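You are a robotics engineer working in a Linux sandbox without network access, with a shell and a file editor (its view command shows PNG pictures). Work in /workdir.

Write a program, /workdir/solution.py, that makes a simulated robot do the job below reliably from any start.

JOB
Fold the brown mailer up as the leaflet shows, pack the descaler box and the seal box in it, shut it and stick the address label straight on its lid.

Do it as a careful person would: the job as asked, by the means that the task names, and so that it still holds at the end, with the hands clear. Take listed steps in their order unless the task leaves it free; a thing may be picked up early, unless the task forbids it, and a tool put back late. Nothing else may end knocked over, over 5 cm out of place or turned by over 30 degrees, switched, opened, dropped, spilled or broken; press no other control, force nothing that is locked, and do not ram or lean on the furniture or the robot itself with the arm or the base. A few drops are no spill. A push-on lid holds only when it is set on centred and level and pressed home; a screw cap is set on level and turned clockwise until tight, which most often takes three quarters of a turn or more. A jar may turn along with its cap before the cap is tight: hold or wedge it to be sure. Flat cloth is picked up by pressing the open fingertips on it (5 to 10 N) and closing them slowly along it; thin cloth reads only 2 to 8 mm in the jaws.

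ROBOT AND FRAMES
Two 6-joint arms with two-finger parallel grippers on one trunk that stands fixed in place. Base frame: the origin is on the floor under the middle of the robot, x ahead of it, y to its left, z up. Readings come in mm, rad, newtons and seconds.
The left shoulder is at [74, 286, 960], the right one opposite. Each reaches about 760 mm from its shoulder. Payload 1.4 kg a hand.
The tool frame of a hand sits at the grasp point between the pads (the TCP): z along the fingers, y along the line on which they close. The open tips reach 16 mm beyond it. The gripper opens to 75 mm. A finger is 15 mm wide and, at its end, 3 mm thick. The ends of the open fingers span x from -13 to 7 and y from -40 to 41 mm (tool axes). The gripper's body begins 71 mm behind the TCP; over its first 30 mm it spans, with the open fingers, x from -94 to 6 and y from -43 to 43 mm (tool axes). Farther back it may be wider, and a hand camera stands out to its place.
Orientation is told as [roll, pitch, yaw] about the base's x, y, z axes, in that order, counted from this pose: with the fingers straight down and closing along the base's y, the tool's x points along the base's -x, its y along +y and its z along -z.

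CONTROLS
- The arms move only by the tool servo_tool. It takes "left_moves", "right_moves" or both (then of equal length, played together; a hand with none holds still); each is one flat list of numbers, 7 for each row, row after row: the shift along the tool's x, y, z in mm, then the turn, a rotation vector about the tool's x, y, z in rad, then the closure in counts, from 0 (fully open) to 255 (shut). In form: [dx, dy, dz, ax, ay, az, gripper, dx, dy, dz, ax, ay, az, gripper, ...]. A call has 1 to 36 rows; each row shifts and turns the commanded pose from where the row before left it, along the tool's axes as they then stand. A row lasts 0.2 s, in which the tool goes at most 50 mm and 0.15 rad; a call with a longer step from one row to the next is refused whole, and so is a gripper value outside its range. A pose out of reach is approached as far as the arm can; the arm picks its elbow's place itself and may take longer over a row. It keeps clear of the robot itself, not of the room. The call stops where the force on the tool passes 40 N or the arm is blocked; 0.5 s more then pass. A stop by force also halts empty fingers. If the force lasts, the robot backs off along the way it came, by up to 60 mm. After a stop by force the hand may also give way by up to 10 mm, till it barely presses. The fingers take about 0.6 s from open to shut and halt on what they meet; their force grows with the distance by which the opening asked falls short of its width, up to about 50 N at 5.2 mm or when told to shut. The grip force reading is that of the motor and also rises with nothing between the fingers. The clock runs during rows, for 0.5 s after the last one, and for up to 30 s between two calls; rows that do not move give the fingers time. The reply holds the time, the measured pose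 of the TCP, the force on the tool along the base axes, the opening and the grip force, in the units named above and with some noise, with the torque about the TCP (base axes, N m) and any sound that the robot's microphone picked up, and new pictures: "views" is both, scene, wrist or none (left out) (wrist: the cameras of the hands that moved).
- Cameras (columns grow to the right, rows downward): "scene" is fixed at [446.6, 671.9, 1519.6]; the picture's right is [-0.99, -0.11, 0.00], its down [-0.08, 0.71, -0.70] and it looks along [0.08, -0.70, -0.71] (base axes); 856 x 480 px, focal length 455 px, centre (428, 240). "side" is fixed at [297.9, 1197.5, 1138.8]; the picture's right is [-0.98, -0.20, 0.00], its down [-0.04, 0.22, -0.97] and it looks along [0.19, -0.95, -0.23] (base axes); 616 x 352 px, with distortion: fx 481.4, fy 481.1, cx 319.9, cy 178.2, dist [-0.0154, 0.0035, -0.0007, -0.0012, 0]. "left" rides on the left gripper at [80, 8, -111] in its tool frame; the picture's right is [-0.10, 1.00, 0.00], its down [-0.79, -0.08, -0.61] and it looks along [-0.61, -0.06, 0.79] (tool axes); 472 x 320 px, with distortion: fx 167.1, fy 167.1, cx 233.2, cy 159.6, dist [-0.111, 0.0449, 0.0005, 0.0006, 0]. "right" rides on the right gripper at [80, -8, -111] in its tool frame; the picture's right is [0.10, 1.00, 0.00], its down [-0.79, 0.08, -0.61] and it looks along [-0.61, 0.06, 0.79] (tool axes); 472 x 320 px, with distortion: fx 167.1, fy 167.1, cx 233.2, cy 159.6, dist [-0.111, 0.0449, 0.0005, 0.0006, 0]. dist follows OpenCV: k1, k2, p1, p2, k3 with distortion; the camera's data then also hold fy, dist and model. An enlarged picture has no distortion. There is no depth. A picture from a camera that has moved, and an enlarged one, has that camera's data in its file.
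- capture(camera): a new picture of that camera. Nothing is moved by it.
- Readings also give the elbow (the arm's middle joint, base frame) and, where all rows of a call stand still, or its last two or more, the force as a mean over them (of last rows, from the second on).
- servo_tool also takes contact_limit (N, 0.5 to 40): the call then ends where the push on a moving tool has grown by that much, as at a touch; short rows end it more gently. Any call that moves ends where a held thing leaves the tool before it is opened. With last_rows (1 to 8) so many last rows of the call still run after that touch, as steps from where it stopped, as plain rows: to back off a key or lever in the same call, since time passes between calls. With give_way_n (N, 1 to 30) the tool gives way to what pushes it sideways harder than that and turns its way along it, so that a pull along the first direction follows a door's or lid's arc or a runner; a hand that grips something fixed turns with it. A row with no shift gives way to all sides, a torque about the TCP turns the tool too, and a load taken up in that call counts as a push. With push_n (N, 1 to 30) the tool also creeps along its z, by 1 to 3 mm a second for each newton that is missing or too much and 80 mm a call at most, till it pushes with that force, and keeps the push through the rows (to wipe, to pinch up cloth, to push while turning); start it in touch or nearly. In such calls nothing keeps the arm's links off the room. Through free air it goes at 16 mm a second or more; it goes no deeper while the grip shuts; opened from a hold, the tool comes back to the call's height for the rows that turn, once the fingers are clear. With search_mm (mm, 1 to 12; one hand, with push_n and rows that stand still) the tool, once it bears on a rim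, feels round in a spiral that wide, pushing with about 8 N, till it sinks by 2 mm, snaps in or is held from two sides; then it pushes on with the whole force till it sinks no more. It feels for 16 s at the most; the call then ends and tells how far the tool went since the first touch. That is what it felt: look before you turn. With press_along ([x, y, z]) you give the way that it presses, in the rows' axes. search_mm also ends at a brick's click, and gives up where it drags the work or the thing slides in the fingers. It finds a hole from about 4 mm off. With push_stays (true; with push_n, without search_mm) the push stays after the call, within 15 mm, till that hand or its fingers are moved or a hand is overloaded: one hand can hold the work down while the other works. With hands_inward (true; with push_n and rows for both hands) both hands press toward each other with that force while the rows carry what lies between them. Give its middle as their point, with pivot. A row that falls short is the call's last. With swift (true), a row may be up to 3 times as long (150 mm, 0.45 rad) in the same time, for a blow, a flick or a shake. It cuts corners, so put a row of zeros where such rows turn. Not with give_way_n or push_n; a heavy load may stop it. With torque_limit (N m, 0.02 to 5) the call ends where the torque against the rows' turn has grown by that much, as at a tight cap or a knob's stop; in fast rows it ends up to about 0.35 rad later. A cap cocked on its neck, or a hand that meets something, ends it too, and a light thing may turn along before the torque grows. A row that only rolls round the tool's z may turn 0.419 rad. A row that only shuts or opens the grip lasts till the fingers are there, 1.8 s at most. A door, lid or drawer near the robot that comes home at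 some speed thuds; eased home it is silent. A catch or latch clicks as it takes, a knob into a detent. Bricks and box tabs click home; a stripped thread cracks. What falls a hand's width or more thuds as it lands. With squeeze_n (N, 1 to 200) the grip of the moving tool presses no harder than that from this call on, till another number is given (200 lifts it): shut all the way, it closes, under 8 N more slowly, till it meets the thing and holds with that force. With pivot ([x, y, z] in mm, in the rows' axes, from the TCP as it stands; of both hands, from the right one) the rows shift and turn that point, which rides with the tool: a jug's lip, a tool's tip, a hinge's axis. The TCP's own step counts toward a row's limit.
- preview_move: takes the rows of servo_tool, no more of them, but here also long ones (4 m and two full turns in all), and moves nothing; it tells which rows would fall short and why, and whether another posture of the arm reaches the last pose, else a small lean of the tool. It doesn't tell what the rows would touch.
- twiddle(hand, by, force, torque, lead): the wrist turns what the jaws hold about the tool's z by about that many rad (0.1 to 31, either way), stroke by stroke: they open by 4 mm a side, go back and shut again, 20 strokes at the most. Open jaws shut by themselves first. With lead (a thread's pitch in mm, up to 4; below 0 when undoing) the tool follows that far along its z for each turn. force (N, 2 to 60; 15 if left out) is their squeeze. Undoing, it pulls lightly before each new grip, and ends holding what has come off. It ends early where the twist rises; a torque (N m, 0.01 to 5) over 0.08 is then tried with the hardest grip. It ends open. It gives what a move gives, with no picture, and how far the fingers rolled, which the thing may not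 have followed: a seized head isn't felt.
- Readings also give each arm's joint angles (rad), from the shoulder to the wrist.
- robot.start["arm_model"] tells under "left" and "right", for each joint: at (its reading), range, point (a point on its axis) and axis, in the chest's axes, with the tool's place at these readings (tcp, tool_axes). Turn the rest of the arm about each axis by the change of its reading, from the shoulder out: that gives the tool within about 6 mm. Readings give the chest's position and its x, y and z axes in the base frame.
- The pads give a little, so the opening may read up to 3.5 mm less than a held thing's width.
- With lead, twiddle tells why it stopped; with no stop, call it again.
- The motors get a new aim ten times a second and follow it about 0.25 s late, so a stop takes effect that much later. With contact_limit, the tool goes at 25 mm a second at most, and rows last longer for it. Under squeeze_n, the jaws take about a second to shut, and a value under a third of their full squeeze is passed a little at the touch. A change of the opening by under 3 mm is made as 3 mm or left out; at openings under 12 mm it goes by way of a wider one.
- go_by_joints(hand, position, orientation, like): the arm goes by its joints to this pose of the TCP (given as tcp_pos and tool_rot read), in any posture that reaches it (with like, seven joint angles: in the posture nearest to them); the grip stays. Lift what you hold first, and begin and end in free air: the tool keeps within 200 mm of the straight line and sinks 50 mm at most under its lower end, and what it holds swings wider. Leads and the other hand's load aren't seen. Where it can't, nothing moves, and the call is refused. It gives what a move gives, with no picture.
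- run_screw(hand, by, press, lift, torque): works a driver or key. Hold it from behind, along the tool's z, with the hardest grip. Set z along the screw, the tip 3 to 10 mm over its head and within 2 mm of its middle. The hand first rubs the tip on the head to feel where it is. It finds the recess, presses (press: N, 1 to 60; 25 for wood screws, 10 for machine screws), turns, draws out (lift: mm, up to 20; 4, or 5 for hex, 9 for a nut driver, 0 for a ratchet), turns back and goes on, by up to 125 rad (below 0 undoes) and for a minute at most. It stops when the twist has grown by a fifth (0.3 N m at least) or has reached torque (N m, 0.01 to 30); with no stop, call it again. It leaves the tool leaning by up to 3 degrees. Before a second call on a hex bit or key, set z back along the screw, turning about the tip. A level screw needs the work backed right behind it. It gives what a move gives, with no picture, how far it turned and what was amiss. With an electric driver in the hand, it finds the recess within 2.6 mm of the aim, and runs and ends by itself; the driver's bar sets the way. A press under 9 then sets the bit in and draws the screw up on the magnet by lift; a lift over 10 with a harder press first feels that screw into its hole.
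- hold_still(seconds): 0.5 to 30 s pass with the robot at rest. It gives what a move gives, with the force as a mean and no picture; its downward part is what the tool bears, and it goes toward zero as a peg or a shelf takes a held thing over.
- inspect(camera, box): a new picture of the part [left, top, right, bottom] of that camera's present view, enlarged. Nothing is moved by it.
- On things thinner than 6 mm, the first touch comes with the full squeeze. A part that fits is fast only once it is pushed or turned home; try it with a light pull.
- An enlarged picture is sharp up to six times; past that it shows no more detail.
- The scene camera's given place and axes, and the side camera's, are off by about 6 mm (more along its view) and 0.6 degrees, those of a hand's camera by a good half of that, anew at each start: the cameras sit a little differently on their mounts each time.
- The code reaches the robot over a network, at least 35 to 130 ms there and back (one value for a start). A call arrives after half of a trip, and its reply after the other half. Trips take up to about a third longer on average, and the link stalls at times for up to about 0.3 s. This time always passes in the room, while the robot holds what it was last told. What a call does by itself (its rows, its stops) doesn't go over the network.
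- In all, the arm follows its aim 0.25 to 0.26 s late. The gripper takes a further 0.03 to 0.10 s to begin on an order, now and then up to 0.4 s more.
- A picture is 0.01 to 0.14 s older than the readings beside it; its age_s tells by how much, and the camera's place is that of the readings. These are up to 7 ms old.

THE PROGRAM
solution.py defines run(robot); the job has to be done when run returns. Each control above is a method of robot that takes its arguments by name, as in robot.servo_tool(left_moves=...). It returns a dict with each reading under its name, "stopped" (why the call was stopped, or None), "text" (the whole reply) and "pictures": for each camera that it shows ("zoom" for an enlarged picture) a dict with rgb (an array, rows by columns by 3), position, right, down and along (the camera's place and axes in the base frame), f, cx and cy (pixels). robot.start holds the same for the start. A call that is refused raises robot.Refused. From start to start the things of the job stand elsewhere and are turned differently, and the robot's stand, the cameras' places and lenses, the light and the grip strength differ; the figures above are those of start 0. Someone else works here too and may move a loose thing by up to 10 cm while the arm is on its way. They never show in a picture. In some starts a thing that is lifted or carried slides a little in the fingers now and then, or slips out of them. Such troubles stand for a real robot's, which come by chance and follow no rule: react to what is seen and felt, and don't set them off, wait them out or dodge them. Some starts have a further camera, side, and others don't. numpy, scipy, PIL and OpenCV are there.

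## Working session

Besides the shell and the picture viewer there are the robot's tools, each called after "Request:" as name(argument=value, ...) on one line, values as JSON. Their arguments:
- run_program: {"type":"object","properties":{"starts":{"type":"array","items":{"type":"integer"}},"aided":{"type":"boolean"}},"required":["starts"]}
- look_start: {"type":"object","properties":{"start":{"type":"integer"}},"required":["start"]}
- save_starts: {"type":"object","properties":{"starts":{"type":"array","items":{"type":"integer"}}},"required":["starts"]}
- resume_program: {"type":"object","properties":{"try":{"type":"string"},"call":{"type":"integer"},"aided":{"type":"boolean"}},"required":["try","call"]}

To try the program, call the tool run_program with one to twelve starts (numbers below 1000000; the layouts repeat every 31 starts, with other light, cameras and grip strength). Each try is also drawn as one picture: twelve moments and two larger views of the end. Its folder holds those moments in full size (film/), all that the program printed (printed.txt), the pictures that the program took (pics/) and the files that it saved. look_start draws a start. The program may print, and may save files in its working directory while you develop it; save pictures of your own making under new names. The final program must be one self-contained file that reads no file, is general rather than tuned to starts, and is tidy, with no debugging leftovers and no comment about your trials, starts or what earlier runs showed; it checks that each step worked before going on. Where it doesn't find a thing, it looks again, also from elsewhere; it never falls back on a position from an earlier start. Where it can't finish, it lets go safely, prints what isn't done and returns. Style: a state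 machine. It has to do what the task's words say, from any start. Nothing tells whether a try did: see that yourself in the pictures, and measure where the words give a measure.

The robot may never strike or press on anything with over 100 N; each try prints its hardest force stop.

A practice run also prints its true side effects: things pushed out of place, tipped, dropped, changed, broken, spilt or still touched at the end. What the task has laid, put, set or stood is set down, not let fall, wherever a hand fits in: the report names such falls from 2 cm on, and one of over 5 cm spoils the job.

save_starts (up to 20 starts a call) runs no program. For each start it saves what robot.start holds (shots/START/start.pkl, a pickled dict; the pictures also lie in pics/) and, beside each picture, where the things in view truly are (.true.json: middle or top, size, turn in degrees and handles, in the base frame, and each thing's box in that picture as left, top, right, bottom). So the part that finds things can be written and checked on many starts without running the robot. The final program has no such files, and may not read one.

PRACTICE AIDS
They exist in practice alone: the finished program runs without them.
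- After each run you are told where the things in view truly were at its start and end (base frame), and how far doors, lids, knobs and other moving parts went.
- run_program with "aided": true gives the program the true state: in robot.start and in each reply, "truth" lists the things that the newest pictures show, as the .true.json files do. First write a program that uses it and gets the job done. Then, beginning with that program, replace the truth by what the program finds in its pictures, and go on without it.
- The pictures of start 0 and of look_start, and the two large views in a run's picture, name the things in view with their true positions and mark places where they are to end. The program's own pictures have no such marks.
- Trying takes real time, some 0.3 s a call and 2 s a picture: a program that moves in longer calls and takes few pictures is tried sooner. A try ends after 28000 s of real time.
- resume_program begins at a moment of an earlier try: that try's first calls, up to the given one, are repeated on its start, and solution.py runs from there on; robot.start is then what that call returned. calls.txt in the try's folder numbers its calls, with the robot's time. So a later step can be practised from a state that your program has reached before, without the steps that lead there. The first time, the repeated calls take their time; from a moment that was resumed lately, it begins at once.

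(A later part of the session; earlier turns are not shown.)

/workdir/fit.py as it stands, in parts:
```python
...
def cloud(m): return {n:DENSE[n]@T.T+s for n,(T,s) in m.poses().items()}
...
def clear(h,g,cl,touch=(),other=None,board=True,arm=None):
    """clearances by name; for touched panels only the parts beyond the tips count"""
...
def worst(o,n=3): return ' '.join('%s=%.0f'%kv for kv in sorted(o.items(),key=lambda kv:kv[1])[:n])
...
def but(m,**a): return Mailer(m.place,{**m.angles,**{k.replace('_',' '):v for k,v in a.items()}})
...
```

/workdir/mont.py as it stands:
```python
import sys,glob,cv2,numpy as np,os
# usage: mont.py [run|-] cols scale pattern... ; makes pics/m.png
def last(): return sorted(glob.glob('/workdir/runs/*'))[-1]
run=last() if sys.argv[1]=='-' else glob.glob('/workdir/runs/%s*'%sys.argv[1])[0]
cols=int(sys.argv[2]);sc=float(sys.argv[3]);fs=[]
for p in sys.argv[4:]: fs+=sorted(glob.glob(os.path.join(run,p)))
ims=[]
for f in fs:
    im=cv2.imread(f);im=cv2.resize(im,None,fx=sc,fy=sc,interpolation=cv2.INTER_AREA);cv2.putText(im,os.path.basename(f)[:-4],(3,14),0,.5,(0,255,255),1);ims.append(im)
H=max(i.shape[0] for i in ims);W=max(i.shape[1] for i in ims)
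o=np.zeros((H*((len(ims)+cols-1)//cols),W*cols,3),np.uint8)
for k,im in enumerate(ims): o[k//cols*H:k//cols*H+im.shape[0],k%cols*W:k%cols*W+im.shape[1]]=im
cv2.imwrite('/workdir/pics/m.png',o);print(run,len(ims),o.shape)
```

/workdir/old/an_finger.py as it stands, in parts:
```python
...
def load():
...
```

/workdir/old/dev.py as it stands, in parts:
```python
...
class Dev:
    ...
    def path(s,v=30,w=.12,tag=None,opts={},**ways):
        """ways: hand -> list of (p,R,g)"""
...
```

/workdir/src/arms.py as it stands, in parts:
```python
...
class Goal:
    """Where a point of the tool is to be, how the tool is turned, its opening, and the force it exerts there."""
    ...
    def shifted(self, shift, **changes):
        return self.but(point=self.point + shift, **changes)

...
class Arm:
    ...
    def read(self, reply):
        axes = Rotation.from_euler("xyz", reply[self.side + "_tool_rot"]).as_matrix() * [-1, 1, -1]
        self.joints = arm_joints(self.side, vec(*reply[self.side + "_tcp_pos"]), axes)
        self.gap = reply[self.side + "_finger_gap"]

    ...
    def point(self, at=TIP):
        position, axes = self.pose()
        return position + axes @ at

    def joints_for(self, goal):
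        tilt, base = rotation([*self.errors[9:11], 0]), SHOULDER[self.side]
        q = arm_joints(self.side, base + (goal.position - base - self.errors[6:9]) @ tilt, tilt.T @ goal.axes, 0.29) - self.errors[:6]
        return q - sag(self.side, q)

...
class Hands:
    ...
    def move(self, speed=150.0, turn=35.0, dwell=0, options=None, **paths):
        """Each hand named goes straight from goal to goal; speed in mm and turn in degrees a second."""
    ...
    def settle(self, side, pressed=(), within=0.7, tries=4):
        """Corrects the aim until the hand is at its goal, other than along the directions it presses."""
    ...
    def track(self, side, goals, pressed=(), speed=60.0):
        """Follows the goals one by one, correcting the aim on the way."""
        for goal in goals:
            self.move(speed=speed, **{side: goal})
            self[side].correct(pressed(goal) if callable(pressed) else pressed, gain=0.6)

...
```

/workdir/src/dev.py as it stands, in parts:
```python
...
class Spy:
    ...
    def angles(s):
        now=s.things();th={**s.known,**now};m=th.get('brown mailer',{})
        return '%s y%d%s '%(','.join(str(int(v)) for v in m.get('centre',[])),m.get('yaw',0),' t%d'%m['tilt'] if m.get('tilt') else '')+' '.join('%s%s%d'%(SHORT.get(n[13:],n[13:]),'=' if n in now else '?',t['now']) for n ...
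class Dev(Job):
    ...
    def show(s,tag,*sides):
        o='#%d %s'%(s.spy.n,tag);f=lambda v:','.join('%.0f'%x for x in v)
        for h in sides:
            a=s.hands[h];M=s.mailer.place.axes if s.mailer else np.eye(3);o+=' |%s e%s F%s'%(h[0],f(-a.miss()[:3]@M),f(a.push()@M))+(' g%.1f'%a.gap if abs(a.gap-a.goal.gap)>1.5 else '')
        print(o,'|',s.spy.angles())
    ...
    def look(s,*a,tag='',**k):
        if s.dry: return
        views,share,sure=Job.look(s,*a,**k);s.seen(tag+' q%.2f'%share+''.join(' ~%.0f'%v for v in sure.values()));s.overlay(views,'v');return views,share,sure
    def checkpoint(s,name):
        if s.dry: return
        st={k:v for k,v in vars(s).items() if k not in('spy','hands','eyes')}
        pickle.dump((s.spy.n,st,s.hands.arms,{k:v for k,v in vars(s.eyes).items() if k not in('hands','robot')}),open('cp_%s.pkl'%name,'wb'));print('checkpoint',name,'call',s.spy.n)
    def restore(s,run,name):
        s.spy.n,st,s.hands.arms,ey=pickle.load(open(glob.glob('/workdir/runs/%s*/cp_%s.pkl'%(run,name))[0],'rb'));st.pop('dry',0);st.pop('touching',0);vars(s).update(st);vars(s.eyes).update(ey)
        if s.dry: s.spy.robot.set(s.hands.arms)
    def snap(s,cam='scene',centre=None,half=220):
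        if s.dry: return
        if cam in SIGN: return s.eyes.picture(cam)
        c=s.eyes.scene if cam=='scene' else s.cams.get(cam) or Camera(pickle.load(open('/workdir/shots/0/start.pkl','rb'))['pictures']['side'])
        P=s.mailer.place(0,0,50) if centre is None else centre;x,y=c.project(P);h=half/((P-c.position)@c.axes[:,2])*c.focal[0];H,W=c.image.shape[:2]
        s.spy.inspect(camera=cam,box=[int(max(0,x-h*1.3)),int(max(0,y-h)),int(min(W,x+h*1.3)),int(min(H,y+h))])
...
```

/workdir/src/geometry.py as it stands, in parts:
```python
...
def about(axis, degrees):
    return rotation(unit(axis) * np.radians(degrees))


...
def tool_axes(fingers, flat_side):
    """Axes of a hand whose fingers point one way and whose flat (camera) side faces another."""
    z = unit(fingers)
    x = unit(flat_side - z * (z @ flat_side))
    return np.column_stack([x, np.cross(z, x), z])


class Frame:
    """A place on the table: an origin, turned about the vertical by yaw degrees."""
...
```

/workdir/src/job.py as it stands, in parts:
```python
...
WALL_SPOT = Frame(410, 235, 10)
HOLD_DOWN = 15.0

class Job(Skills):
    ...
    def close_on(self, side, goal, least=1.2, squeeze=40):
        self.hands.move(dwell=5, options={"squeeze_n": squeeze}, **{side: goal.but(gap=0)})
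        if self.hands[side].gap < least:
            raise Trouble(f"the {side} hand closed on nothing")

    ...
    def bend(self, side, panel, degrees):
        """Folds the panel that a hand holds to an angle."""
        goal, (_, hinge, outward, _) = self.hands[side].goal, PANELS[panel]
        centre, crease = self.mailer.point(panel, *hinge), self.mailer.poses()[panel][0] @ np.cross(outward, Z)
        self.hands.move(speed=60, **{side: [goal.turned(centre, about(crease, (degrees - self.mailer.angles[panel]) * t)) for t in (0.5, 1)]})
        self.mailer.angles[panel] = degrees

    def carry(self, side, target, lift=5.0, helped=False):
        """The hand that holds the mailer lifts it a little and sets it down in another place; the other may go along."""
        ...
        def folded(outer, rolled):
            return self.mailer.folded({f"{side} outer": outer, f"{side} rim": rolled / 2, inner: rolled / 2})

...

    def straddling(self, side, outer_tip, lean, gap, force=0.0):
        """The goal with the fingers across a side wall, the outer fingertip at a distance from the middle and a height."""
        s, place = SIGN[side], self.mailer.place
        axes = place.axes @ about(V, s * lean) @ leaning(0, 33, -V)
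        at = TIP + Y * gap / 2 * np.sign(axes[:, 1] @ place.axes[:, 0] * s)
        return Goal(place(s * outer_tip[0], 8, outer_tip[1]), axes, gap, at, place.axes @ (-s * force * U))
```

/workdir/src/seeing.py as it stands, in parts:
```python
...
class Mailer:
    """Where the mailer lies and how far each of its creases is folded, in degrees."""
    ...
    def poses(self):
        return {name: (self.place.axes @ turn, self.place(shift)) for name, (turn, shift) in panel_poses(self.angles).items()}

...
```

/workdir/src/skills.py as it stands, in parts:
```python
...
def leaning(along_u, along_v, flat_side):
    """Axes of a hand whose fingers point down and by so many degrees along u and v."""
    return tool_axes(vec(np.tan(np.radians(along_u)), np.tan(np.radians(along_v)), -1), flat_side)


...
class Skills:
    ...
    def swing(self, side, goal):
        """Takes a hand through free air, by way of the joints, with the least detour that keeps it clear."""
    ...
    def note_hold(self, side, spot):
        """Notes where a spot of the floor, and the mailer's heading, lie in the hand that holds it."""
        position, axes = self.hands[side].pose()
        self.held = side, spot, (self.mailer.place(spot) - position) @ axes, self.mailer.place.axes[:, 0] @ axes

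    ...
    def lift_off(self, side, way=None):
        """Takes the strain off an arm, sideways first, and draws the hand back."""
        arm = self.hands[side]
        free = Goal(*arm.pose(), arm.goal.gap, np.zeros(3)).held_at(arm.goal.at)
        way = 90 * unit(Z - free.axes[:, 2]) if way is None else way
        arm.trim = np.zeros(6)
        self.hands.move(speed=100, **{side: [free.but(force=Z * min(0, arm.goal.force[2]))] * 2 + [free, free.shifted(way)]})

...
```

View /workdir/pics/m.png

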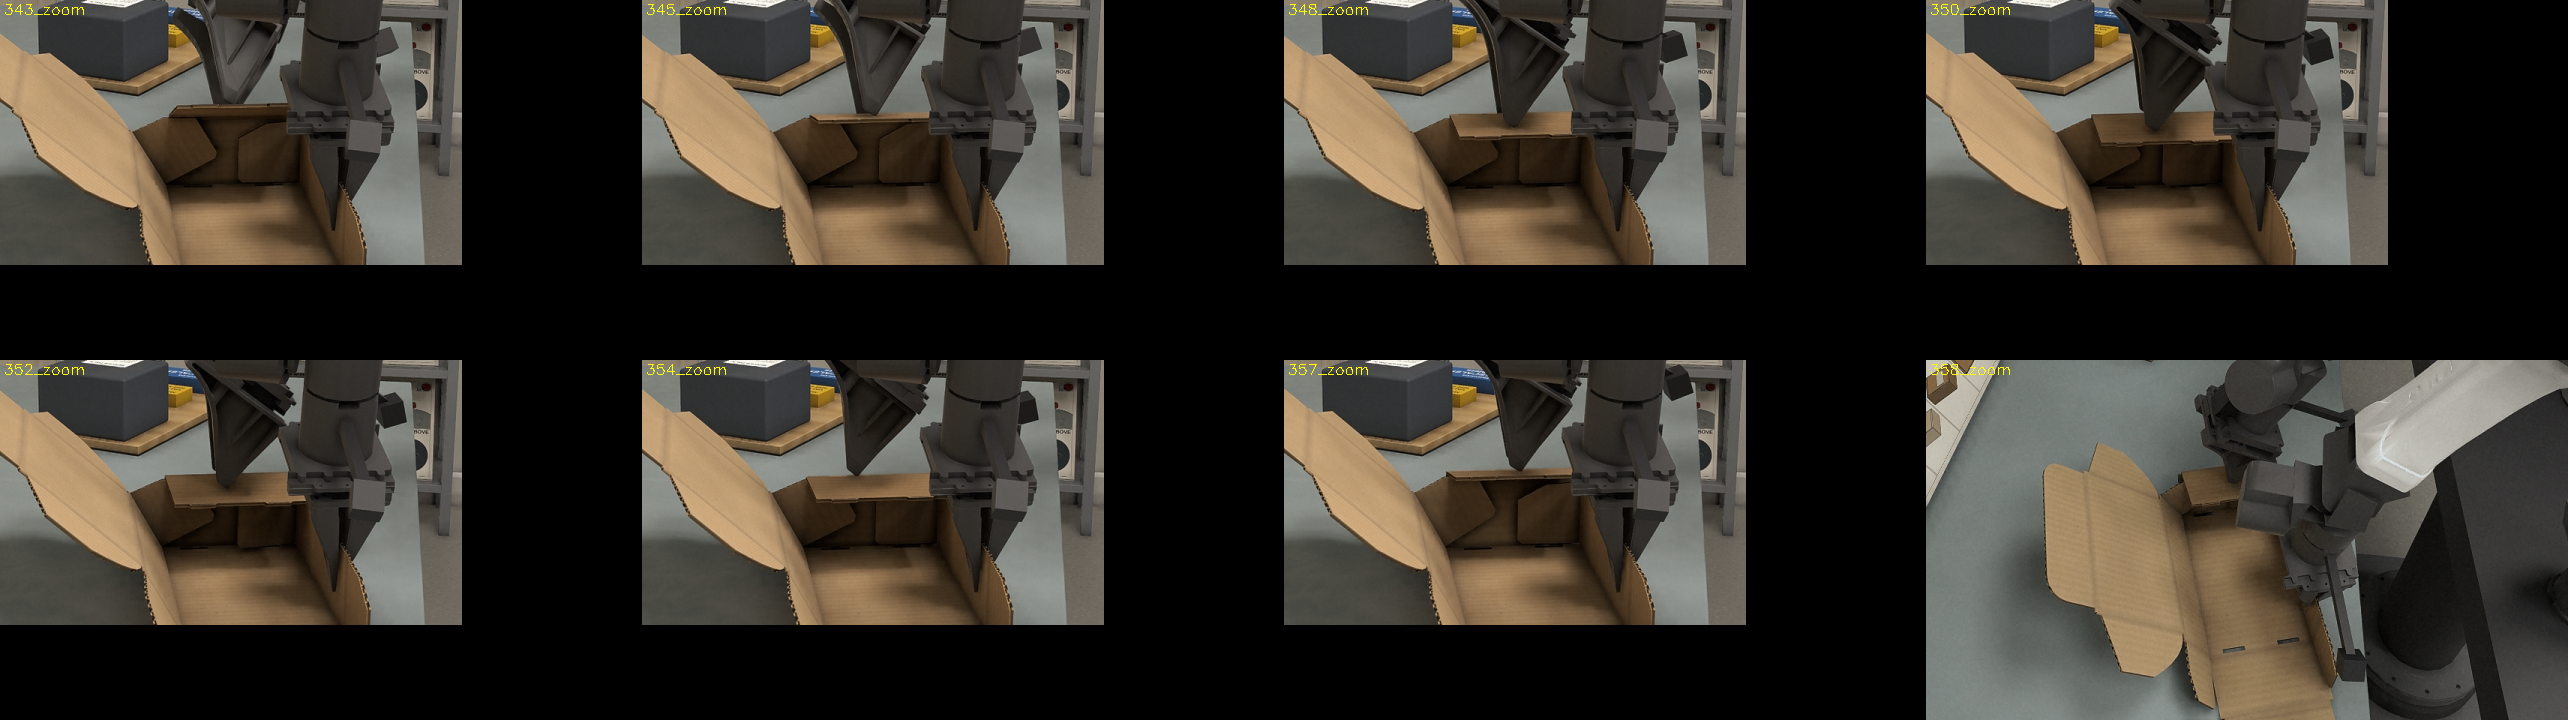

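```bash
cd /workdir && cat > solution.py <<'E'
import sys; sys.path.insert(0,'/workdir/src')
from dev import *
@experiment
def run(d):
    d.restore('048_start0','S');H=d.hands
    d.touching=('front','right inner','right outer','right rim')
    g=d.straddling('right',(212,72),25,30);H.move(right=[H['right'].goal.shifted(15*Z),g.shifted(55*Z),g]);H.settle('right',within=2);d.show('start','right')
    for k in ((187,60,35,45,1),(152,42,48,60,2),(124,38,48,60,2.5),(99,36,48,62,3),(99,34,35,62,3),(99,34,20,58,3),(99,32,8,54,3),(99,28,0,46,3),(99,22,0,30,3)):
        g=d.straddling('right',k[:2],*k[2:]);g=g.but(force=g.force-Z*(2.5 if k[0]<130 else 0))
        H.track('right',[g],pressed=[d.mailer.place.axes[:,0]] if k[0]<100 else ())
        d.show('roll %s'%(k,),'right')
        if k[2]<30: d.snap('side',d.mailer.place(90,0,50),120)
    H.heard='';H.move(dwell=6,options=dict(squeeze_n=40),right=d.straddling('right',(95,22),0,0));d.show('pinched','right','left');print('click' in H.heard);d.snap('side',d.mailer.place(90,0,50),120)
    g=d.straddling('right',(107,22),0,24);H.move(dwell=3,right=g);H.move(right=g.shifted(70*Z));d.show('out','right');d.snap('side',d.mailer.place(90,0,50),120);d.snap()
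    d.checkpoint('R')
E
python3 mock.py 0
```

```text
MOCK run 10 {'right board': -2}
MOCK run 10 {'arms(aim)': -4, 'arms': 0}
mock done
```

Request:
resume_program(try="048_start0", call=289, aided=true)

```text
start 0: the program ran to its end; ended at 482 s after 22 calls; force stops 0; side effects: sp box front is still touched; sp box right inner is still touched; picture: runs/050_start0/film.png
truly, at the start (base frame, mm): brown mailer middle [424.0, 115.0, 741.0], turned -84.0 degrees; descaler box middle [561.0, -416.0, 762.0], turned -17.0 degrees; brown mailer inside top [428.0, 115.0, 743.0], turned -84.0 degrees; seal box middle [586.0, -335.0, 761.0], turned -17.0 degrees; address label middle [616.0, -241.0, 827.0], turned -17.0 degrees; brown mailer right front ear middle [345.0, -16.0, 741.0], turned to -0.0 degrees (shut 90.0, open 0.0); brown mailer front wall middle [332.0, 106.0, 741.0], turned to 0.0 degrees (shut 90.0, open 0.0); brown mailer right outer wall middle [437.0, -15.0, 741.0], turned to 0.0 degrees (shut 90.0, open 0.0); brown mailer right wall top middle [440.0, -49.0, 741.0], turned to 0.0 degrees (shut 90.0, open 0.0); brown mailer left front ear middle [321.0, 228.0, 741.0], turned to -0.0 degrees (shut 90.0, open 0.0); brown mailer right inner wall middle [443.0, -84.0, 741.0], turned to 0.0 degrees (shut 90.0, open 0.0); brown mailer left outer wall middle [412.0, 244.0, 741.0], turned to 0.0 degrees (shut 90.0, open 0.0); brown mailer right back ear middle [527.0, 2.0, 741.0], turned to 0.0 degrees (shut 90.0, open 0.0); brown mailer back wall middle [517.0, 124.0, 741.0], turned to -0.0 degrees (shut 90.0, open 0.0); brown mailer left wall top middle [408.0, 279.0, 741.0], turned to 0.0 degrees (shut 90.0, open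 0.0); brown mailer left inner wall middle [405.0, 313.0, 741.0], turned to 0.0 degrees (shut 90.0, open 0.0)
truly, at the end (base frame, mm): brown mailer middle [401.0, 255.0, 742.0], turned -74.0 degrees; descaler box middle [561.0, -416.0, 762.0], turned -17.0 degrees; brown mailer inside top [405.0, 256.0, 743.0], turned -74.0 degrees; seal box middle [586.0, -335.0, 761.0], turned -17.0 degrees; address label middle [616.0, -241.0, 827.0], turned -17.0 degrees; brown mailer right inner wall middle [426.0, 170.0, 818.0], turned to 47.3 degrees (shut 90.0, open 0.0); brown mailer right wall top middle [435.0, 141.0, 804.0], turned to 41.9 degrees (shut 90.0, open 0.0); brown mailer left front ear middle [308.0, 355.0, 772.0], turned to -1.0 degrees (shut 90.0, open 0.0); brown mailer front wall middle [342.0, 237.0, 773.0], turned to 90.2 degrees (shut 90.0, open 0.0); brown mailer right front ear middle [396.0, 153.0, 772.0], turned to 88.4 degrees (shut 90.0, open 0.0); brown mailer right outer wall middle [432.0, 150.0, 771.0], turned to 70.1 degrees (shut 90.0, open 0.0); brown mailer right back ear middle [480.0, 173.0, 781.0], turned to 78.6 degrees (shut 90.0, open 0.0); brown mailer left outer wall middle [365.0, 379.0, 742.0], turned to 0.2 degrees (shut 90.0, open 0.0); brown mailer left wall top middle [355.0, 413.0, 742.0], turned to -0.0 degrees (shut 90.0, open 0.0); brown mailer back wall middle [475.0, 276.0, 769.0], turned to 61.1 degrees (shut 90.0, open 0.0); brown mailer left back ear middle [442.0, 394.0, 767.0], turned to -4.6 degrees (shut 90.0, open 0.0)
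truly, parts that move: brown mailer right front ear turns from 90 (shut) to 0 (open) degrees: -0 at the start, -0 to 108.9 on the way, 88.4 at the end; brown mailer front wall turns from 90 (shut) to 0 (open) degrees: 0 at the start, 0 to 90.2 on the way, 90.2 at the end; brown mailer right outer wall turns from 90 (shut) to 0 (open) degrees: 0 at the start, 0 to 91 on the way, 70.1 at the end; brown mailer right wall top turns from 90 (shut) to 0 (open) degrees: 0 at the start, 0 to 49.7 on the way, 41.9 at the end; brown mailer left front ear turns from 90 (shut) to 0 (open) degrees: -0 at the start, -1 to -0 on the way, -1 at the end; brown mailer right inner wall turns from 90 (shut) to 0 (open) degrees: 0 at the start, 0 to 54.7 on the way, 47.3 at the end; brown mailer left outer wall turns from 90 (shut) to 0 (open) degrees: 0 at the start, 0 to 0.7 on the way, 0.2 at the end; brown mailer right back ear turns from 90 (shut) to 0 (open) degrees: 0 at the start, 0 to 101 on the way, 78.6 at the end
#292 start |r e1,-1,-1 F-0,-0,0 | 404,238,742 y-76 B=58 F=89 lbe=-4 lfe=-1 rbe=69 rfe=85 RI=2 RO=42 RT=20
#293 roll (187, 60, 35, 45, 1) |r e1,4,4 F-1,1,-1 | 404,238,742 y-76 B=58 F=89 lbe?-4 lfe=-1 rbe=69 rfe=87 RI=2 RO=54 RT=20
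#294 roll (152, 42, 48, 60, 2) |r e-1,0,4 F-3,1,-2 | 404,238,742 y-76 B=58 F=89 lbe?-4 lfe=-1 rbe=83 rfe=88 RI=2 RO=79 RT=22
#295 roll (124, 38, 48, 60, 2.5) |r e9,-5,-5 F-7,4,-7 | 404,240,741 y-75 B=58 F=89 lbe?-4 lfe=-1 rbe=95 rfe=90 RI=4 RO=90 RT=37
#296 roll (99, 36, 48, 62, 3) |r e13,6,-2 F-9,4,-8 | 405,253,741 y-72 B=59 F=89 lbe?-4 lfe=-1 rbe=100 rfe=92 RI=10 RO=90 RT=49
#297 roll (99, 34, 35, 62, 3) |r e10,12,10 F-7,3,-8 | 405,259,741 y-71 B=59 F=89 lbe?-4 lfe=-1 rbe=100 rfe=106 RI=18 RO=91 RT=47
#298 roll (99, 34, 20, 58, 3) |r e-3,16,24 F-4,1,-8 | 405,259,741 y-71 B=59 F=89 lbe?-4 lfe=-1 rbe=100 rfe=104 RI=38 RO=90 RT=41
#300 roll (99, 32, 8, 54, 3) |r e-6,15,37 F-5,2,-11 | 405,259,741 y-71 B=59 F=89 lbe?-4 lfe=-1 rbe=100 rfe=108 RI=47 RO=91 RT=37
#302 roll (99, 28, 0, 46, 3) |r e-14,15,46 F-4,2,-13 | 405,259,741 y-71 B=60 F=89 lbe?-4 lfe=-1 rbe=100 rfe=108 RI=54 RO=91 RT=34
#304 roll (99, 22, 0, 30, 3) |r e-25,16,52 F-3,0,-11 | 405,259,741 y-71 B=60 F=89 lbe?-4 lfe=-1 rbe=100 rfe=103 RI=53 RO=90 RT=36
#306 pinched |r e-31,15,56 F0,-1,-10 |l e-12,1,-1 F2,-1,-14 g2.3 | 405,259,741 y-71 B=61 F=89 lbe?-4 lfe=-1 rbe=98 rfe=89 RI=46 RO=89 RT=40
False
#309 out |r e-2,-18,-7 F1,-3,0 | 401,255,742 y-74 B=61 F=90 lbe=-4 lfe=-1 rbe=78 rfe=88 RI=47 RO=70 RT=41
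checkpoint R call 311
```

```bash
cd /workdir
cat > /tmp/t.py <<'E'
import sys; sys.path.insert(0,'/workdir')
from fit import *
n,st,arms,ey=pickle.load(open('/workdir/runs/048_start0/cp_S.pkl','rb'));m0=st['mailer'];ARM.update(arms)
for place in (m0.place,Frame(400,335,-86),Frame(412,300,-92)):
  for B in (58,90):
    m=Mailer(place,{**m0.angles,'back':B,'front':76});T,s=m.poses()['back']
    for lean in (44,50,56):
      for tip in ((-80,98),(-78,104)):
        ax=T@tool_axes(vec(np.tan(np.radians(lean)),-1,0),X)
        o=[]
        for gap in (0,30):
            g=Goal(m.point('back',*tip),ax,gap)
            o.append(worst(clear('left',g,{k:v for k,v in cloud(m).items() if k not in('back','left back ear')}),3))
        print(place.yaw.__round__(),B,lean,tip,o,np.degrees(ARM['left'].joints_for(g)).round())
E
python3 /tmp/t.py
```

```text
-77 58 44 (-80, 98) ['joint=-10 left wing=-5 table=-1', 'joint=-10 table=-9 left wing=-1'] [ 26.  81.  43.  98.  52. -77.]
-77 58 44 (-78, 104) ['joint=-11 left wing=-10 lid=-0', 'joint=-11 left wing=-5 table=-4'] [ 25.  81.  42.  99.  52. -77.]
-77 58 50 (-80, 98) ['table=-12 joint=-9 left wing=1', 'table=-19 joint=-9 left wing=4'] [ 27.  82.  45.  97.  47. -74.]
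-77 58 50 (-78, 104) ['joint=-10 table=-6 left wing=-5', 'table=-14 joint=-10 left wing=0'] [ 27.  82.  44.  98.  47. -75.]
-77 58 56 (-80, 98) ['table=-21 joint=-9 left wing=6', 'table=-29 joint=-9 left wing=8'] [ 28.  83.  47.  97.  42. -71.]
-77 58 56 (-78, 104) ['table=-16 joint=-10 left wing=0', 'table=-24 joint=-10 left wing=4'] [ 28.  83.  46.  98.  42. -72.]
-77 90 44 (-80, 98) ['left wing=-5 lid=5 table=13', 'left wing=-1 lid=11 table=13'] [ 28.  52.  94.  48.  47. -70.]
-77 90 44 (-78, 104) ['left wing=-10 lid=-0 flap=16', 'left wing=-5 lid=9 flap=16'] [ 28.  51.  94.  49.  47. -71.]
-77 90 50 (-80, 98) ['left wing=1 table=1 lid=8', 'table=1 left wing=4 lid=12'] [ 29.  56.  91.  51.  42. -66.]
-77 90 50 (-78, 104) ['left wing=-5 lid=2 table=7', 'left wing=0 table=7 lid=10'] [ 29.  55.  92.  52.  42. -67.]
-77 90 56 (-80, 98) ['table=-11 left wing=6 lid=10', 'table=-11 left wing=8 lid=13'] [ 30.  61.  87.  56.  37. -62.]
-77 90 56 (-78, 104) ['table=-5 left wing=0 lid=4', 'table=-5 left wing=4 lid=11'] [ 30.  60.  88.  56.  37. -62.]
-86 58 44 (-80, 98) ['joint=-24 left wing=-5 table=-1', 'joint=-24 table=-9 left wing=-1'] [ 32.  87.  30. 112.  63. -63.]
-86 58 44 (-78, 104) ['joint=-24 left wing=-10 lid=-0', 'joint=-24 left wing=-5 table=-4'] [ 32.  86.  30. 112.  63. -63.]
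-86 58 50 (-80, 98) ['joint=-25 table=-12 left wing=1', 'joint=-25 table=-19 left wing=4'] [ 34.  89.  30. 113.  59. -61.]
-86 58 50 (-78, 104) ['joint=-26 table=-6 left wing=-5', 'joint=-26 table=-14 left wing=0'] [ 33.  88.  30. 114.  59. -61.]
-86 58 56 (-80, 98) ['joint=-27 table=-21 left wing=6', 'table=-29 joint=-27 left wing=8'] [ 35.  91.  30. 115.  55. -58.]
-86 58 56 (-78, 104) ['joint=-28 table=-16 left wing=0', 'joint=-28 table=-24 left wing=4'] [ 35.  90.  30. 116.  54. -58.]
-86 90 44 (-80, 98) ['left wing=-5 joint=2 lid=5', 'left wing=-1 joint=2 lid=11'] [ 36.  74.  50.  85.  53. -49.]
-86 90 44 (-78, 104) ['left wing=-10 lid=-0 joint=2', 'left wing=-5 joint=2 lid=9'] [ 36.  73.  51.  85.  53. -49.]
-86 90 50 (-80, 98) ['joint=-6 left wing=1 table=1', 'joint=-6 table=1 left wing=4'] [ 37.  82.  39.  94.  49. -44.]
-86 90 50 (-78, 104) ['joint=-5 left wing=-5 lid=2', 'joint=-5 left wing=0 table=7'] [ 37.  80.  41.  93.  49. -45.]
-86 90 56 (-80, 98) ['joint=-14 table=-11 left wing=6', 'joint=-14 table=-11 left wing=8'] [ 38.  88.  30. 102.  46. -40.]
-86 90 56 (-78, 104) ['joint=-14 table=-5 left wing=0', 'joint=-14 table=-5 left wing=4'] [ 38.  88.  30. 102.  46. -40.]
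-92 58 44 (-80, 98) ['joint=-24 left wing=-5 table=-1', 'joint=-24 table=-9 left wing=-1'] [ 26.  87.  30. 112.  63. -63.]
-92 58 44 (-78, 104) ['joint=-24 left wing=-10 lid=-0', 'joint=-24 left wing=-5 table=-4'] [ 26.  86.  30. 112.  63. -64.]
-92 58 50 (-80, 98) ['joint=-25 table=-12 left wing=1', 'joint=-25 table=-19 left wing=4'] [ 27.  89.  30. 113.  59. -61.]
-92 58 50 (-78, 104) ['joint=-26 table=-6 left wing=-5', 'joint=-26 table=-14 left wing=0'] [ 27.  88.  30. 114.  58. -61.]
-92 58 56 (-80, 98) ['joint=-27 table=-21 left wing=6', 'table=-29 joint=-27 left wing=8'] [ 28.  91.  30. 115.  54. -58.]
-92 58 56 (-78, 104) ['joint=-28 table=-16 left wing=0', 'joint=-28 table=-24 left wing=4'] [ 28.  90.  30. 116.  54. -58.]
-92 90 44 (-80, 98) ['left wing=-5 joint=-0 lid=5', 'left wing=-1 joint=-0 lid=11'] [ 30.  78.  42.  88.  53. -49.]
-92 90 44 (-78, 104) ['left wing=-10 lid=-0 joint=-0', 'left wing=-5 joint=-0 lid=9'] [ 30.  77.  43.  88.  53. -49.]
-92 90 50 (-80, 98) ['joint=-10 left wing=1 table=1', 'joint=-10 table=1 left wing=4'] [ 31.  86.  30.  98.  49. -45.]
-92 90 50 (-78, 104) ['joint=-10 left wing=-5 lid=2', 'joint=-10 left wing=0 table=7'] [ 31.  85.  30.  98.  49. -45.]
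-92 90 56 (-80, 98) ['joint=-14 table=-11 left wing=6', 'joint=-14 table=-11 left wing=8'] [ 32.  88.  30. 102.  45. -40.]
-92 90 56 (-78, 104) ['joint=-14 table=-5 left wing=0', 'joint=-14 table=-5 left wing=4'] [ 31.  88.  30. 102.  45. -40.]
```

```bash
cd /workdir && cat > /tmp/t.py <<'E'
import sys; sys.path.insert(0,'/workdir')
from fit import *
n,st,arms,ey=pickle.load(open('/workdir/runs/048_start0/cp_S.pkl','rb'));m0=st['mailer'];ARM.update(arms)
class J: pass
j=J()
for place in (Frame(395,238,-78),Frame(390,245,-65),Frame(400,240,-55),Frame(400,225,-45)):
    j.mailer=m=Mailer(place,{**m0.angles,'back':90,'front':76});T,s=m.poses()['back']
    o=[]
    for k in ((212,72,25,30),(152,42,48,60),(116,55,45,75),(99,40,40,70),(99,35,7,51),(95,22,0,3)):
        g=Job.straddling(j,'right',k[:2],*k[2:]);o.append(worst(clear('right',g,{k:v for k,v in cloud(m).items() if k in('lid','right wing','flap','back','front')}),1))
    print(place.yaw,o)
    for B,tb in ((90,90),(58,75),(58,58),(68,80),(68,68)):
        m=Mailer(place,{**m0.angles,'back':B,'front':76});T=but(m,back=tb).poses()['back'][0]
        ax=T@tool_axes(vec(np.tan(np.radians(50)),-1,0),X)
        g=Goal(m.point('back',-82,100),ax,0 if B==90 else 40)
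        print('   ',B,tb,worst(clear('left',g,cloud(m) if B<90 else {k:v for k,v in cloud(m).items() if k not in('back','left back ear')}),4),np.degrees(ARM['left'].joints_for(g)).round())
E
python3 /tmp/t.py
```

```text
-78.0 ['board=4', 'board=-3', 'right wing=34', 'right wing=22', 'flap=8', 'right wing=6']
    90 90 left wing=1 table=3 lid=8 flap=20 [ 30.  56.  91.  54.  42. -63.]
    58 75 table=-13 left wing=-1 lid=9 left back ear=11 [ 29.  69.  68.  75.  46. -68.]
    58 58 table=-20 joint=-11 left wing=6 lid=15 [ 28.  82.  46.  99.  49. -72.]
    68 80 table=-7 left wing=0 lid=10 left back ear=13 [ 29.  64.  76.  68.  45. -66.]
    68 68 table=-13 joint=4 left wing=6 lid=15 [ 28.  71.  63.  83.  47. -69.]
-65.0 ['board=18', 'board=5', 'right wing=34', 'right wing=22', 'flap=8', 'right wing=6']
    90 90 left wing=1 table=3 lid=8 flap=20 [ 36.  47. 111.  35.  41. -74.]
    58 75 table=-13 left wing=-1 lid=9 left back ear=11 [ 35.  57.  92.  57.  42. -76.]
    58 58 table=-20 left wing=6 joint=9 lid=15 [ 34.  67.  76.  78.  44. -79.]
    68 80 table=-7 left wing=0 lid=10 left back ear=13 [ 35.  53.  98.  50.  42. -76.]
    68 68 table=-13 left wing=6 lid=15 left back ear=16 [ 34.  60.  88.  65.  43. -77.]
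-55.0 ['board=25', 'board=2', 'right wing=34', 'right wing=22', 'flap=8', 'right wing=6']
    90 90 left wing=1 table=3 lid=8 flap=20 [ 36.  41. 125.  17.  40. -88.]
    58 75 table=-13 left wing=-1 lid=9 left back ear=11 [ 36.  50. 107.  40.  40. -88.]
    58 58 table=-20 left wing=6 lid=15 left back ear=16 [ 36.  59.  93.  62.  40. -88.]
    68 80 table=-7 left wing=0 lid=10 left back ear=13 [ 36.  46. 113.  32.  40. -88.]
    68 68 table=-13 left wing=6 lid=15 left back ear=16 [ 36.  52. 104.  48.  40. -88.]
-45.0 ['joint=3', 'board=0', 'joint=19', 'joint=22', 'flap=8', 'right wing=6']
    90 90 left wing=1 table=3 lid=8 joint=10 [  35.   34.  143.   -8.   41. -104.]
    58 75 table=-13 left wing=-1 lid=9 left back ear=11 [  37.   42.  127.   17.   38. -103.]
    58 58 table=-20 left wing=6 joint=13 lid=15 [  38.   50.  114.   41.   36. -101.]
    68 80 table=-7 left wing=0 lid=10 joint=11 [  36.   39.  132.   10.   39. -103.]
    68 68 table=-13 left wing=6 joint=12 lid=15 [  37.   43.  123.   26.   37. -102.]
```

```bash
cd /workdir && python3 - <<'E'
s=open('src/job.py').read()
a=s.index('    def straddling(')
s=s[:a]+'''    def straddling(self, side, inner, outer, force=(0, 0)):
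        """The goal with the fingers across a side wall; each tip, and the force, is given outward and upward."""
        s, place = SIGN[side], self.mailer.place
        span = np.subtract(outer, inner)
        axes = place.axes @ about(V, s * np.degrees(np.arctan2(-span[1], span[0]))) @ leaning(0, 33, -V)
        gap = np.linalg.norm(span)
        at = TIP - Y * gap / 2 * np.sign(axes[:, 1] @ place.axes[:, 0] * s)
        return Goal(place(s * inner[0], 4, inner[1]), axes, gap, at, place.axes @ vec(s * force[0], 0, force[1]))

    def hold_back_wall(self):
        """The left hand takes the back wall by its end, together with the flat ear, and stands it up."""
        hands = self.hands

        def gripping(angle, tilt, gap):
            turn = self.mailer.folded({"back": tilt}).poses()["back"][0]
            return Goal(self.mailer.folded({"back": angle}).point("back", -81, 102), turn @ tool_axes(1.03 * U - V, U), gap)

        angle = self.mailer.angles["back"]
        goal = gripping(angle, max(angle, 72), 44)
        way = -goal.axes[:, 2]
        self.swing("left", goal.shifted(90 * way))
        hands.move(speed=100, left=goal.shifted(60 * way))
        hands.settle("left", within=1.5)
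        hands.move(speed=60, left=goal)
        hands.settle("left", within=1.5)
        self.show("round back", "left")
        self.close_on("left", gripping(74, 74, 0))
        self.show("closed", "left")
        hands.move(speed=40, left=gripping(89, 89, 0).but(force=-HOLD_DOWN * Z))
        hands.settle("left", pressed=[Z])
        self.mailer.angles.update(back=89, lid=-8)
        self.note_hold("left", vec(-81, HALF_DEPTH, 0))
'''
open('src/job.py','w').write(s)
E
cat > solution.py <<'E'
import sys; sys.path.insert(0,'/workdir/src')
from dev import *
@experiment
def run(d):
    d.restore('048_start0','S');H=d.hands
    d.touching=('front','right inner','right outer','right rim')
    H.move(right=H['right'].goal.shifted(50*Z));d.touching=tuple(PANELS)
    d.carry('left',Frame(390,250,-65));d.bend('left','front',80);H.move(dwell=3,left=H['left'].goal.but(force=(0,0,0),gap=36));d.lift_off('left',90*Z);d.held=None;d.show('let go')
    d.touching=('left back ear','back','left wing','lid')
    d.look({'back':8,'lid':8,'front':10},8)
    d.hold_back_wall();d.show('held','left');d.look({'back':8,'lid':10,'front':5},8);d.snap('side');d.checkpoint('H')
    d.touching=('right inner','right outer','right rim','left back ear','back','left wing','lid')
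    g=d.straddling('right',(185,92),(212,79));H.move(right=[g.shifted(55*Z),g]);H.settle('right',within=2);d.show('start','right')
    for k in (((150,103),(187,77),(-1,0)),((105,116),(150,71),(-1.5,0)),((63,108),(116,55),(-2,-1.5)),((45,85),(99,40),(-3,-2.5)),((42,66),(99,40),(-2.5,-3)),((48,41),(99,33),(-1.5,-3)),((66,22),(99,22),(-1.5,-2))):
        H.track('right',[d.straddling('right',*k)],pressed=[d.mailer.place.axes[:,0]] if k[1][0]<100 else ())
        d.show('roll %s'%(k[0],),'right')
        if k[0][1]<70: d.snap('side',d.mailer.place(90,0,50),120)
    H.heard='';H.move(dwell=6,options=dict(squeeze_n=40),right=d.straddling('right',(94,20),(95,20)).but(gap=0));d.show('pinched','right','left');print('click' in H.heard);d.snap('side',d.mailer.place(90,0,50),120)
    g=d.straddling('right',(83,20),(107,20));H.move(dwell=3,right=g);H.move(right=g.shifted(70*Z));d.show('out','right');d.snap('side',d.mailer.place(90,0,50),120);d.snap()
    d.checkpoint('R')
E
python3 mock.py 0
```

```text
MOCK swing 59 {'left reach': (np.float64(0.08), '[ 42.  58.  72.  83.  51. -69.]')}
MOCK hold_back_wall 224 {'left table': -6}
mock done
```

```bash
cd /workdir && sed -i 's/goal = gripping(angle, max(angle, 72), 44)/goal = gripping(angle + 3, max(angle, 76), 44).shifted(4 * Z)/; s/gripping(74, 74, 0))/gripping(76, 78, 0).shifted(2 * Z))/' src/job.py && python3 mock.py 0
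```

```text
mock done
```

Request:
resume_program(try="048_start0", call=289, aided=true)

```text
start 0: the program ran to its end; ended at 490 s after 22 calls; force stops 0; side effects: none; picture: runs/051_start0/film.png
truly, at the start (base frame, mm): brown mailer middle [424.0, 115.0, 741.0], turned -84.0 degrees; descaler box middle [561.0, -416.0, 762.0], turned -17.0 degrees; brown mailer inside top [428.0, 115.0, 743.0], turned -84.0 degrees; seal box middle [586.0, -335.0, 761.0], turned -17.0 degrees; address label middle [616.0, -241.0, 827.0], turned -17.0 degrees; brown mailer right front ear middle [345.0, -16.0, 741.0], turned to -0.0 degrees (shut 90.0, open 0.0); brown mailer front wall middle [332.0, 106.0, 741.0], turned to 0.0 degrees (shut 90.0, open 0.0); brown mailer right outer wall middle [437.0, -15.0, 741.0], turned to 0.0 degrees (shut 90.0, open 0.0); brown mailer right wall top middle [440.0, -49.0, 741.0], turned to 0.0 degrees (shut 90.0, open 0.0); brown mailer left front ear middle [321.0, 228.0, 741.0], turned to -0.0 degrees (shut 90.0, open 0.0); brown mailer right inner wall middle [443.0, -84.0, 741.0], turned to 0.0 degrees (shut 90.0, open 0.0); brown mailer left outer wall middle [412.0, 244.0, 741.0], turned to 0.0 degrees (shut 90.0, open 0.0); brown mailer right back ear middle [527.0, 2.0, 741.0], turned to 0.0 degrees (shut 90.0, open 0.0); brown mailer back wall middle [517.0, 124.0, 741.0], turned to -0.0 degrees (shut 90.0, open 0.0); brown mailer left wall top middle [408.0, 279.0, 741.0], turned to 0.0 degrees (shut 90.0, open 0.0); brown mailer left inner wall middle [405.0, 313.0, 741.0], turned to 0.0 degrees (shut 90.0, open 0.0)
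truly, at the end (base frame, mm): brown mailer middle [398.0, 251.0, 786.0], turned -67.0 degrees; descaler box middle [561.0, -416.0, 762.0], turned -17.0 degrees; brown mailer inside top [401.0, 252.0, 784.0], turned -67.0 degrees; seal box middle [586.0, -335.0, 761.0], turned -17.0 degrees; address label middle [616.0, -241.0, 827.0], turned -17.0 degrees; brown mailer left back ear middle [416.0, 392.0, 749.0], turned to -2.5 degrees (shut 90.0, open 0.0); brown mailer left outer wall middle [346.0, 370.0, 787.0], turned to -0.5 degrees (shut 90.0, open 0.0); brown mailer left wall top middle [332.0, 402.0, 787.0], turned to -0.0 degrees (shut 90.0, open 0.0); brown mailer back wall middle [465.0, 280.0, 750.0], turned to 60.4 degrees (shut 90.0, open 0.0); brown mailer left lid wing middle [505.0, 417.0, 752.0], turned to -0.7 degrees (shut 90.0, open 0.0); brown mailer right front ear middle [434.0, 154.0, 841.0], turned to 72.3 degrees (shut 90.0, open 0.0); brown mailer left front ear middle [325.0, 352.0, 857.0], turned to -1.0 degrees (shut 90.0, open 0.0); brown mailer left inner wall middle [319.0, 433.0, 787.0], turned to -0.0 degrees (shut 90.0, open 0.0); brown mailer right inner wall middle [511.0, 119.0, 836.0], turned to 2.0 degrees (shut 90.0, open 0.0); brown mailer right wall top middle [485.0, 126.0, 815.0], turned to 20.0 degrees (shut 90.0, open 0.0); brown mailer lid middle [548.0, 315.0, 752.0], turned to -19.1 degrees (shut 90.0, open 0.0)
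truly, parts that move: brown mailer right front ear turns from 90 (shut) to 0 (open) degrees: -0 at the start, -0 to 86.1 on the way, 72.3 at the end; brown mailer front wall turns from 90 (shut) to 0 (open) degrees: 0 at the start, 0 to 90.2 on the way, 76 at the end; brown mailer right outer wall turns from 90 (shut) to 0 (open) degrees: 0 at the start, 0 to 42.8 on the way, 39.5 at the end; brown mailer right wall top turns from 90 (shut) to 0 (open) degrees: 0 at the start, 0 to 20.1 on the way, 20 at the end; brown mailer left front ear turns from 90 (shut) to 0 (open) degrees: -0 at the start, -1 to -0 on the way, -1 at the end; brown mailer right inner wall turns from 90 (shut) to 0 (open) degrees: 0 at the start, 0 to 2 on the way, 2 at the end; brown mailer left outer wall turns from 90 (shut) to 0 (open) degrees: 0 at the start, -0.5 to 0.7 on the way, -0.5 at the end; brown mailer right back ear turns from 90 (shut) to 0 (open) degrees: 0 at the start, 0 to 69.6 on the way, 69.5 at the end
#299 let go | 384,252,741 y-67 B=59 F=76 lbe=-4 lfe=-1 rbe=69 rfe=72 RI=2 RO=39 RT=20
   seen  q0.71 ~1 ~1 ~1 [387.1 248. ] -67.4 front=77 back=57 lid=-18 flap=-1 lfe=-2 lbe=-2 rfe=66 rbe=73 ro=43 rr=13 ri=8
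#309 round back |l e-1,-0,0 F-1,0,1 | 399,252,786 y-68 t46 B=60 F?76 lbe=-3 lfe=-1 LID=-19 rbe?69 rfe=72 RI=2 RO?39 RT=20
TROUBLE the left hand closed on nothing ['File "solution.py", line 11, in run']
#310 trouble |l e-3,-1,-1 F0,1,0 |r e-1,-1,-7 F0,-1,2 | 398,251,786 y-67 t46 B=60 F?76 lbe=-2 lfe=-1 LID=-19 rbe?69 rfe=72 RI=2 RO?39 RT=20
```

```bash
cd /workdir && python3 -c "
import pickle
for l in pickle.load(open('runs/051_start0/log.pkl','rb'))[8:]: print(l[0],l[1],l[2][:50],l[3])"; python3 mont.py 051 3 0.8 'film/1[0-2]*.png' 'pics/*zoom.png'; ls runs/051_start0/film
```

```text
298 servo_tool 384,252,741 y-67 B=59 F=76 lbe=-4 lfe=-1 rbe?69 rf 471.9
299 servo_tool 384,252,741 y-67 B=59 F=76 lbe=-4 lfe=-1 rbe=69 rf 474.2
300 inspect 384,252,741 y-67 B=59 F=76 lbe=-4 lfe=-1 rbe=69 rf None
301 capture 384,252,741 y-67 B=59 F=76 lbe=-4 lfe=-1 rbe=69 rf None
302 capture 384,252,741 y-67 B=59 F=76 lbe=-4 lfe=-1 rbe=69 rf None
303 servo_tool 384,252,741 y-67 B=59 F?76 lbe=-4 lfe?-1 LID=-19 r 480.9
304 servo_tool 384,252,743 y-67 t1 B=59 F?76 lbe=-4 lfe=-1 LID=-1 482.0
305 servo_tool 399,252,786 y-68 t46 B=60 F?76 lbe=-3 lfe=-1 LID=- 483.8
306 servo_tool 399,252,786 y-68 t46 B=60 F?76 lbe=-3 lfe=-1 LID=- 484.8
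307 servo_tool 399,252,786 y-68 t46 B=60 F?76 lbe=-3 lfe=-1 LID=- 485.9
308 servo_tool 399,252,786 y-68 t46 B=60 F?76 lbe=-3 lfe=-1 LID=- 486.9
309 servo_tool 399,252,786 y-68 t46 B=60 F?76 lbe=-3 lfe=-1 LID=- 487.9
310 servo_tool 398,251,786 y-67 t46 B=60 F?76 lbe=-2 lfe=-1 LID=- 489.7
311 inspect 398,251,786 y-67 t46 B=60 F?76 lbe=-2 lfe=-1 LID=- None
/workdir/runs/051_start0 4 (768, 2055, 3)
00_461s.png
01_461s.png
02_461s.png
03_486s.png
04_486s.png
05_486s.png
06_486s.png
07_486s.png
08_486s.png
09_490s.png
10_490s.png
11_490s.png
```

View /workdir/pics/m.png

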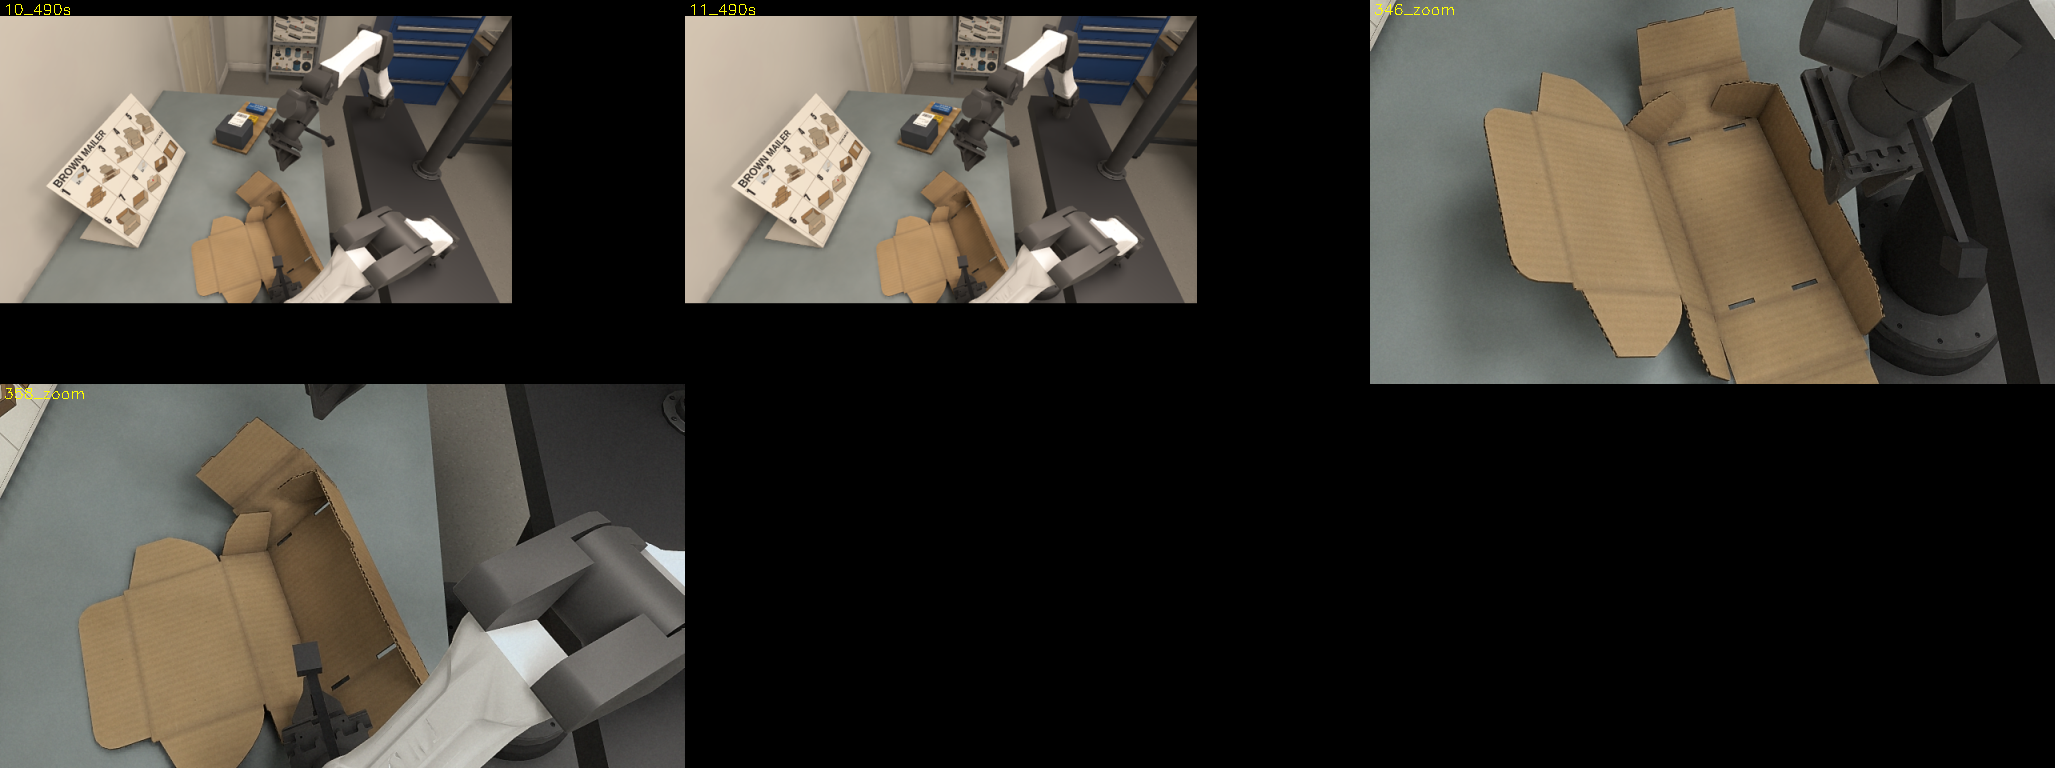

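```bash
cd /workdir
python3 - <<'E'
s=open('src/job.py').read()
s=s.replace('''.point("back", -81, 102), turn @ tool_axes(1.03 * U - V, U), gap)''','''.point("back", -118, 84), turn @ tool_axes(0.55 * U - V, U), gap)''')
s=s.replace('goal = gripping(angle + 3, max(angle, 76), 44).shifted(4 * Z)','goal = gripping(angle, angle + 5, 36)').replace('gripping(76, 78, 0).shifted(2 * Z))','gripping(angle + 3, angle + 5, 0))')
s=s.replace('HOLD_DOWN = 15.0','HOLD_DOWN = 18.0').replace('vec(-81, HALF_DEPTH, 0)','vec(-EAR_HINGE, HALF_DEPTH, 0)')
open('src/job.py','w').write(s)
E
sed -i "s/d.touching=('left back ear','back','left wing','lid')/d.touching=('left back ear',)/; s/'left back ear','back','left wing','lid')/'left back ear')/" solution.py; python3 mock.py 0
```

```text
MOCK swing 59 {'left reach': (np.float64(-0.16), '[ 38.  64.  52.  97.  67. -77.]')}
MOCK hold_back_wall 222 {'left reach': (np.float64(-0.11), '[ 38.  63.  56.  94.  67. -77.]')}
MOCK hold_back_wall 224 {'left reach': (np.float64(0.04), '[ 36.  61.  66.  86.  66. -79.]')}
mock done
```

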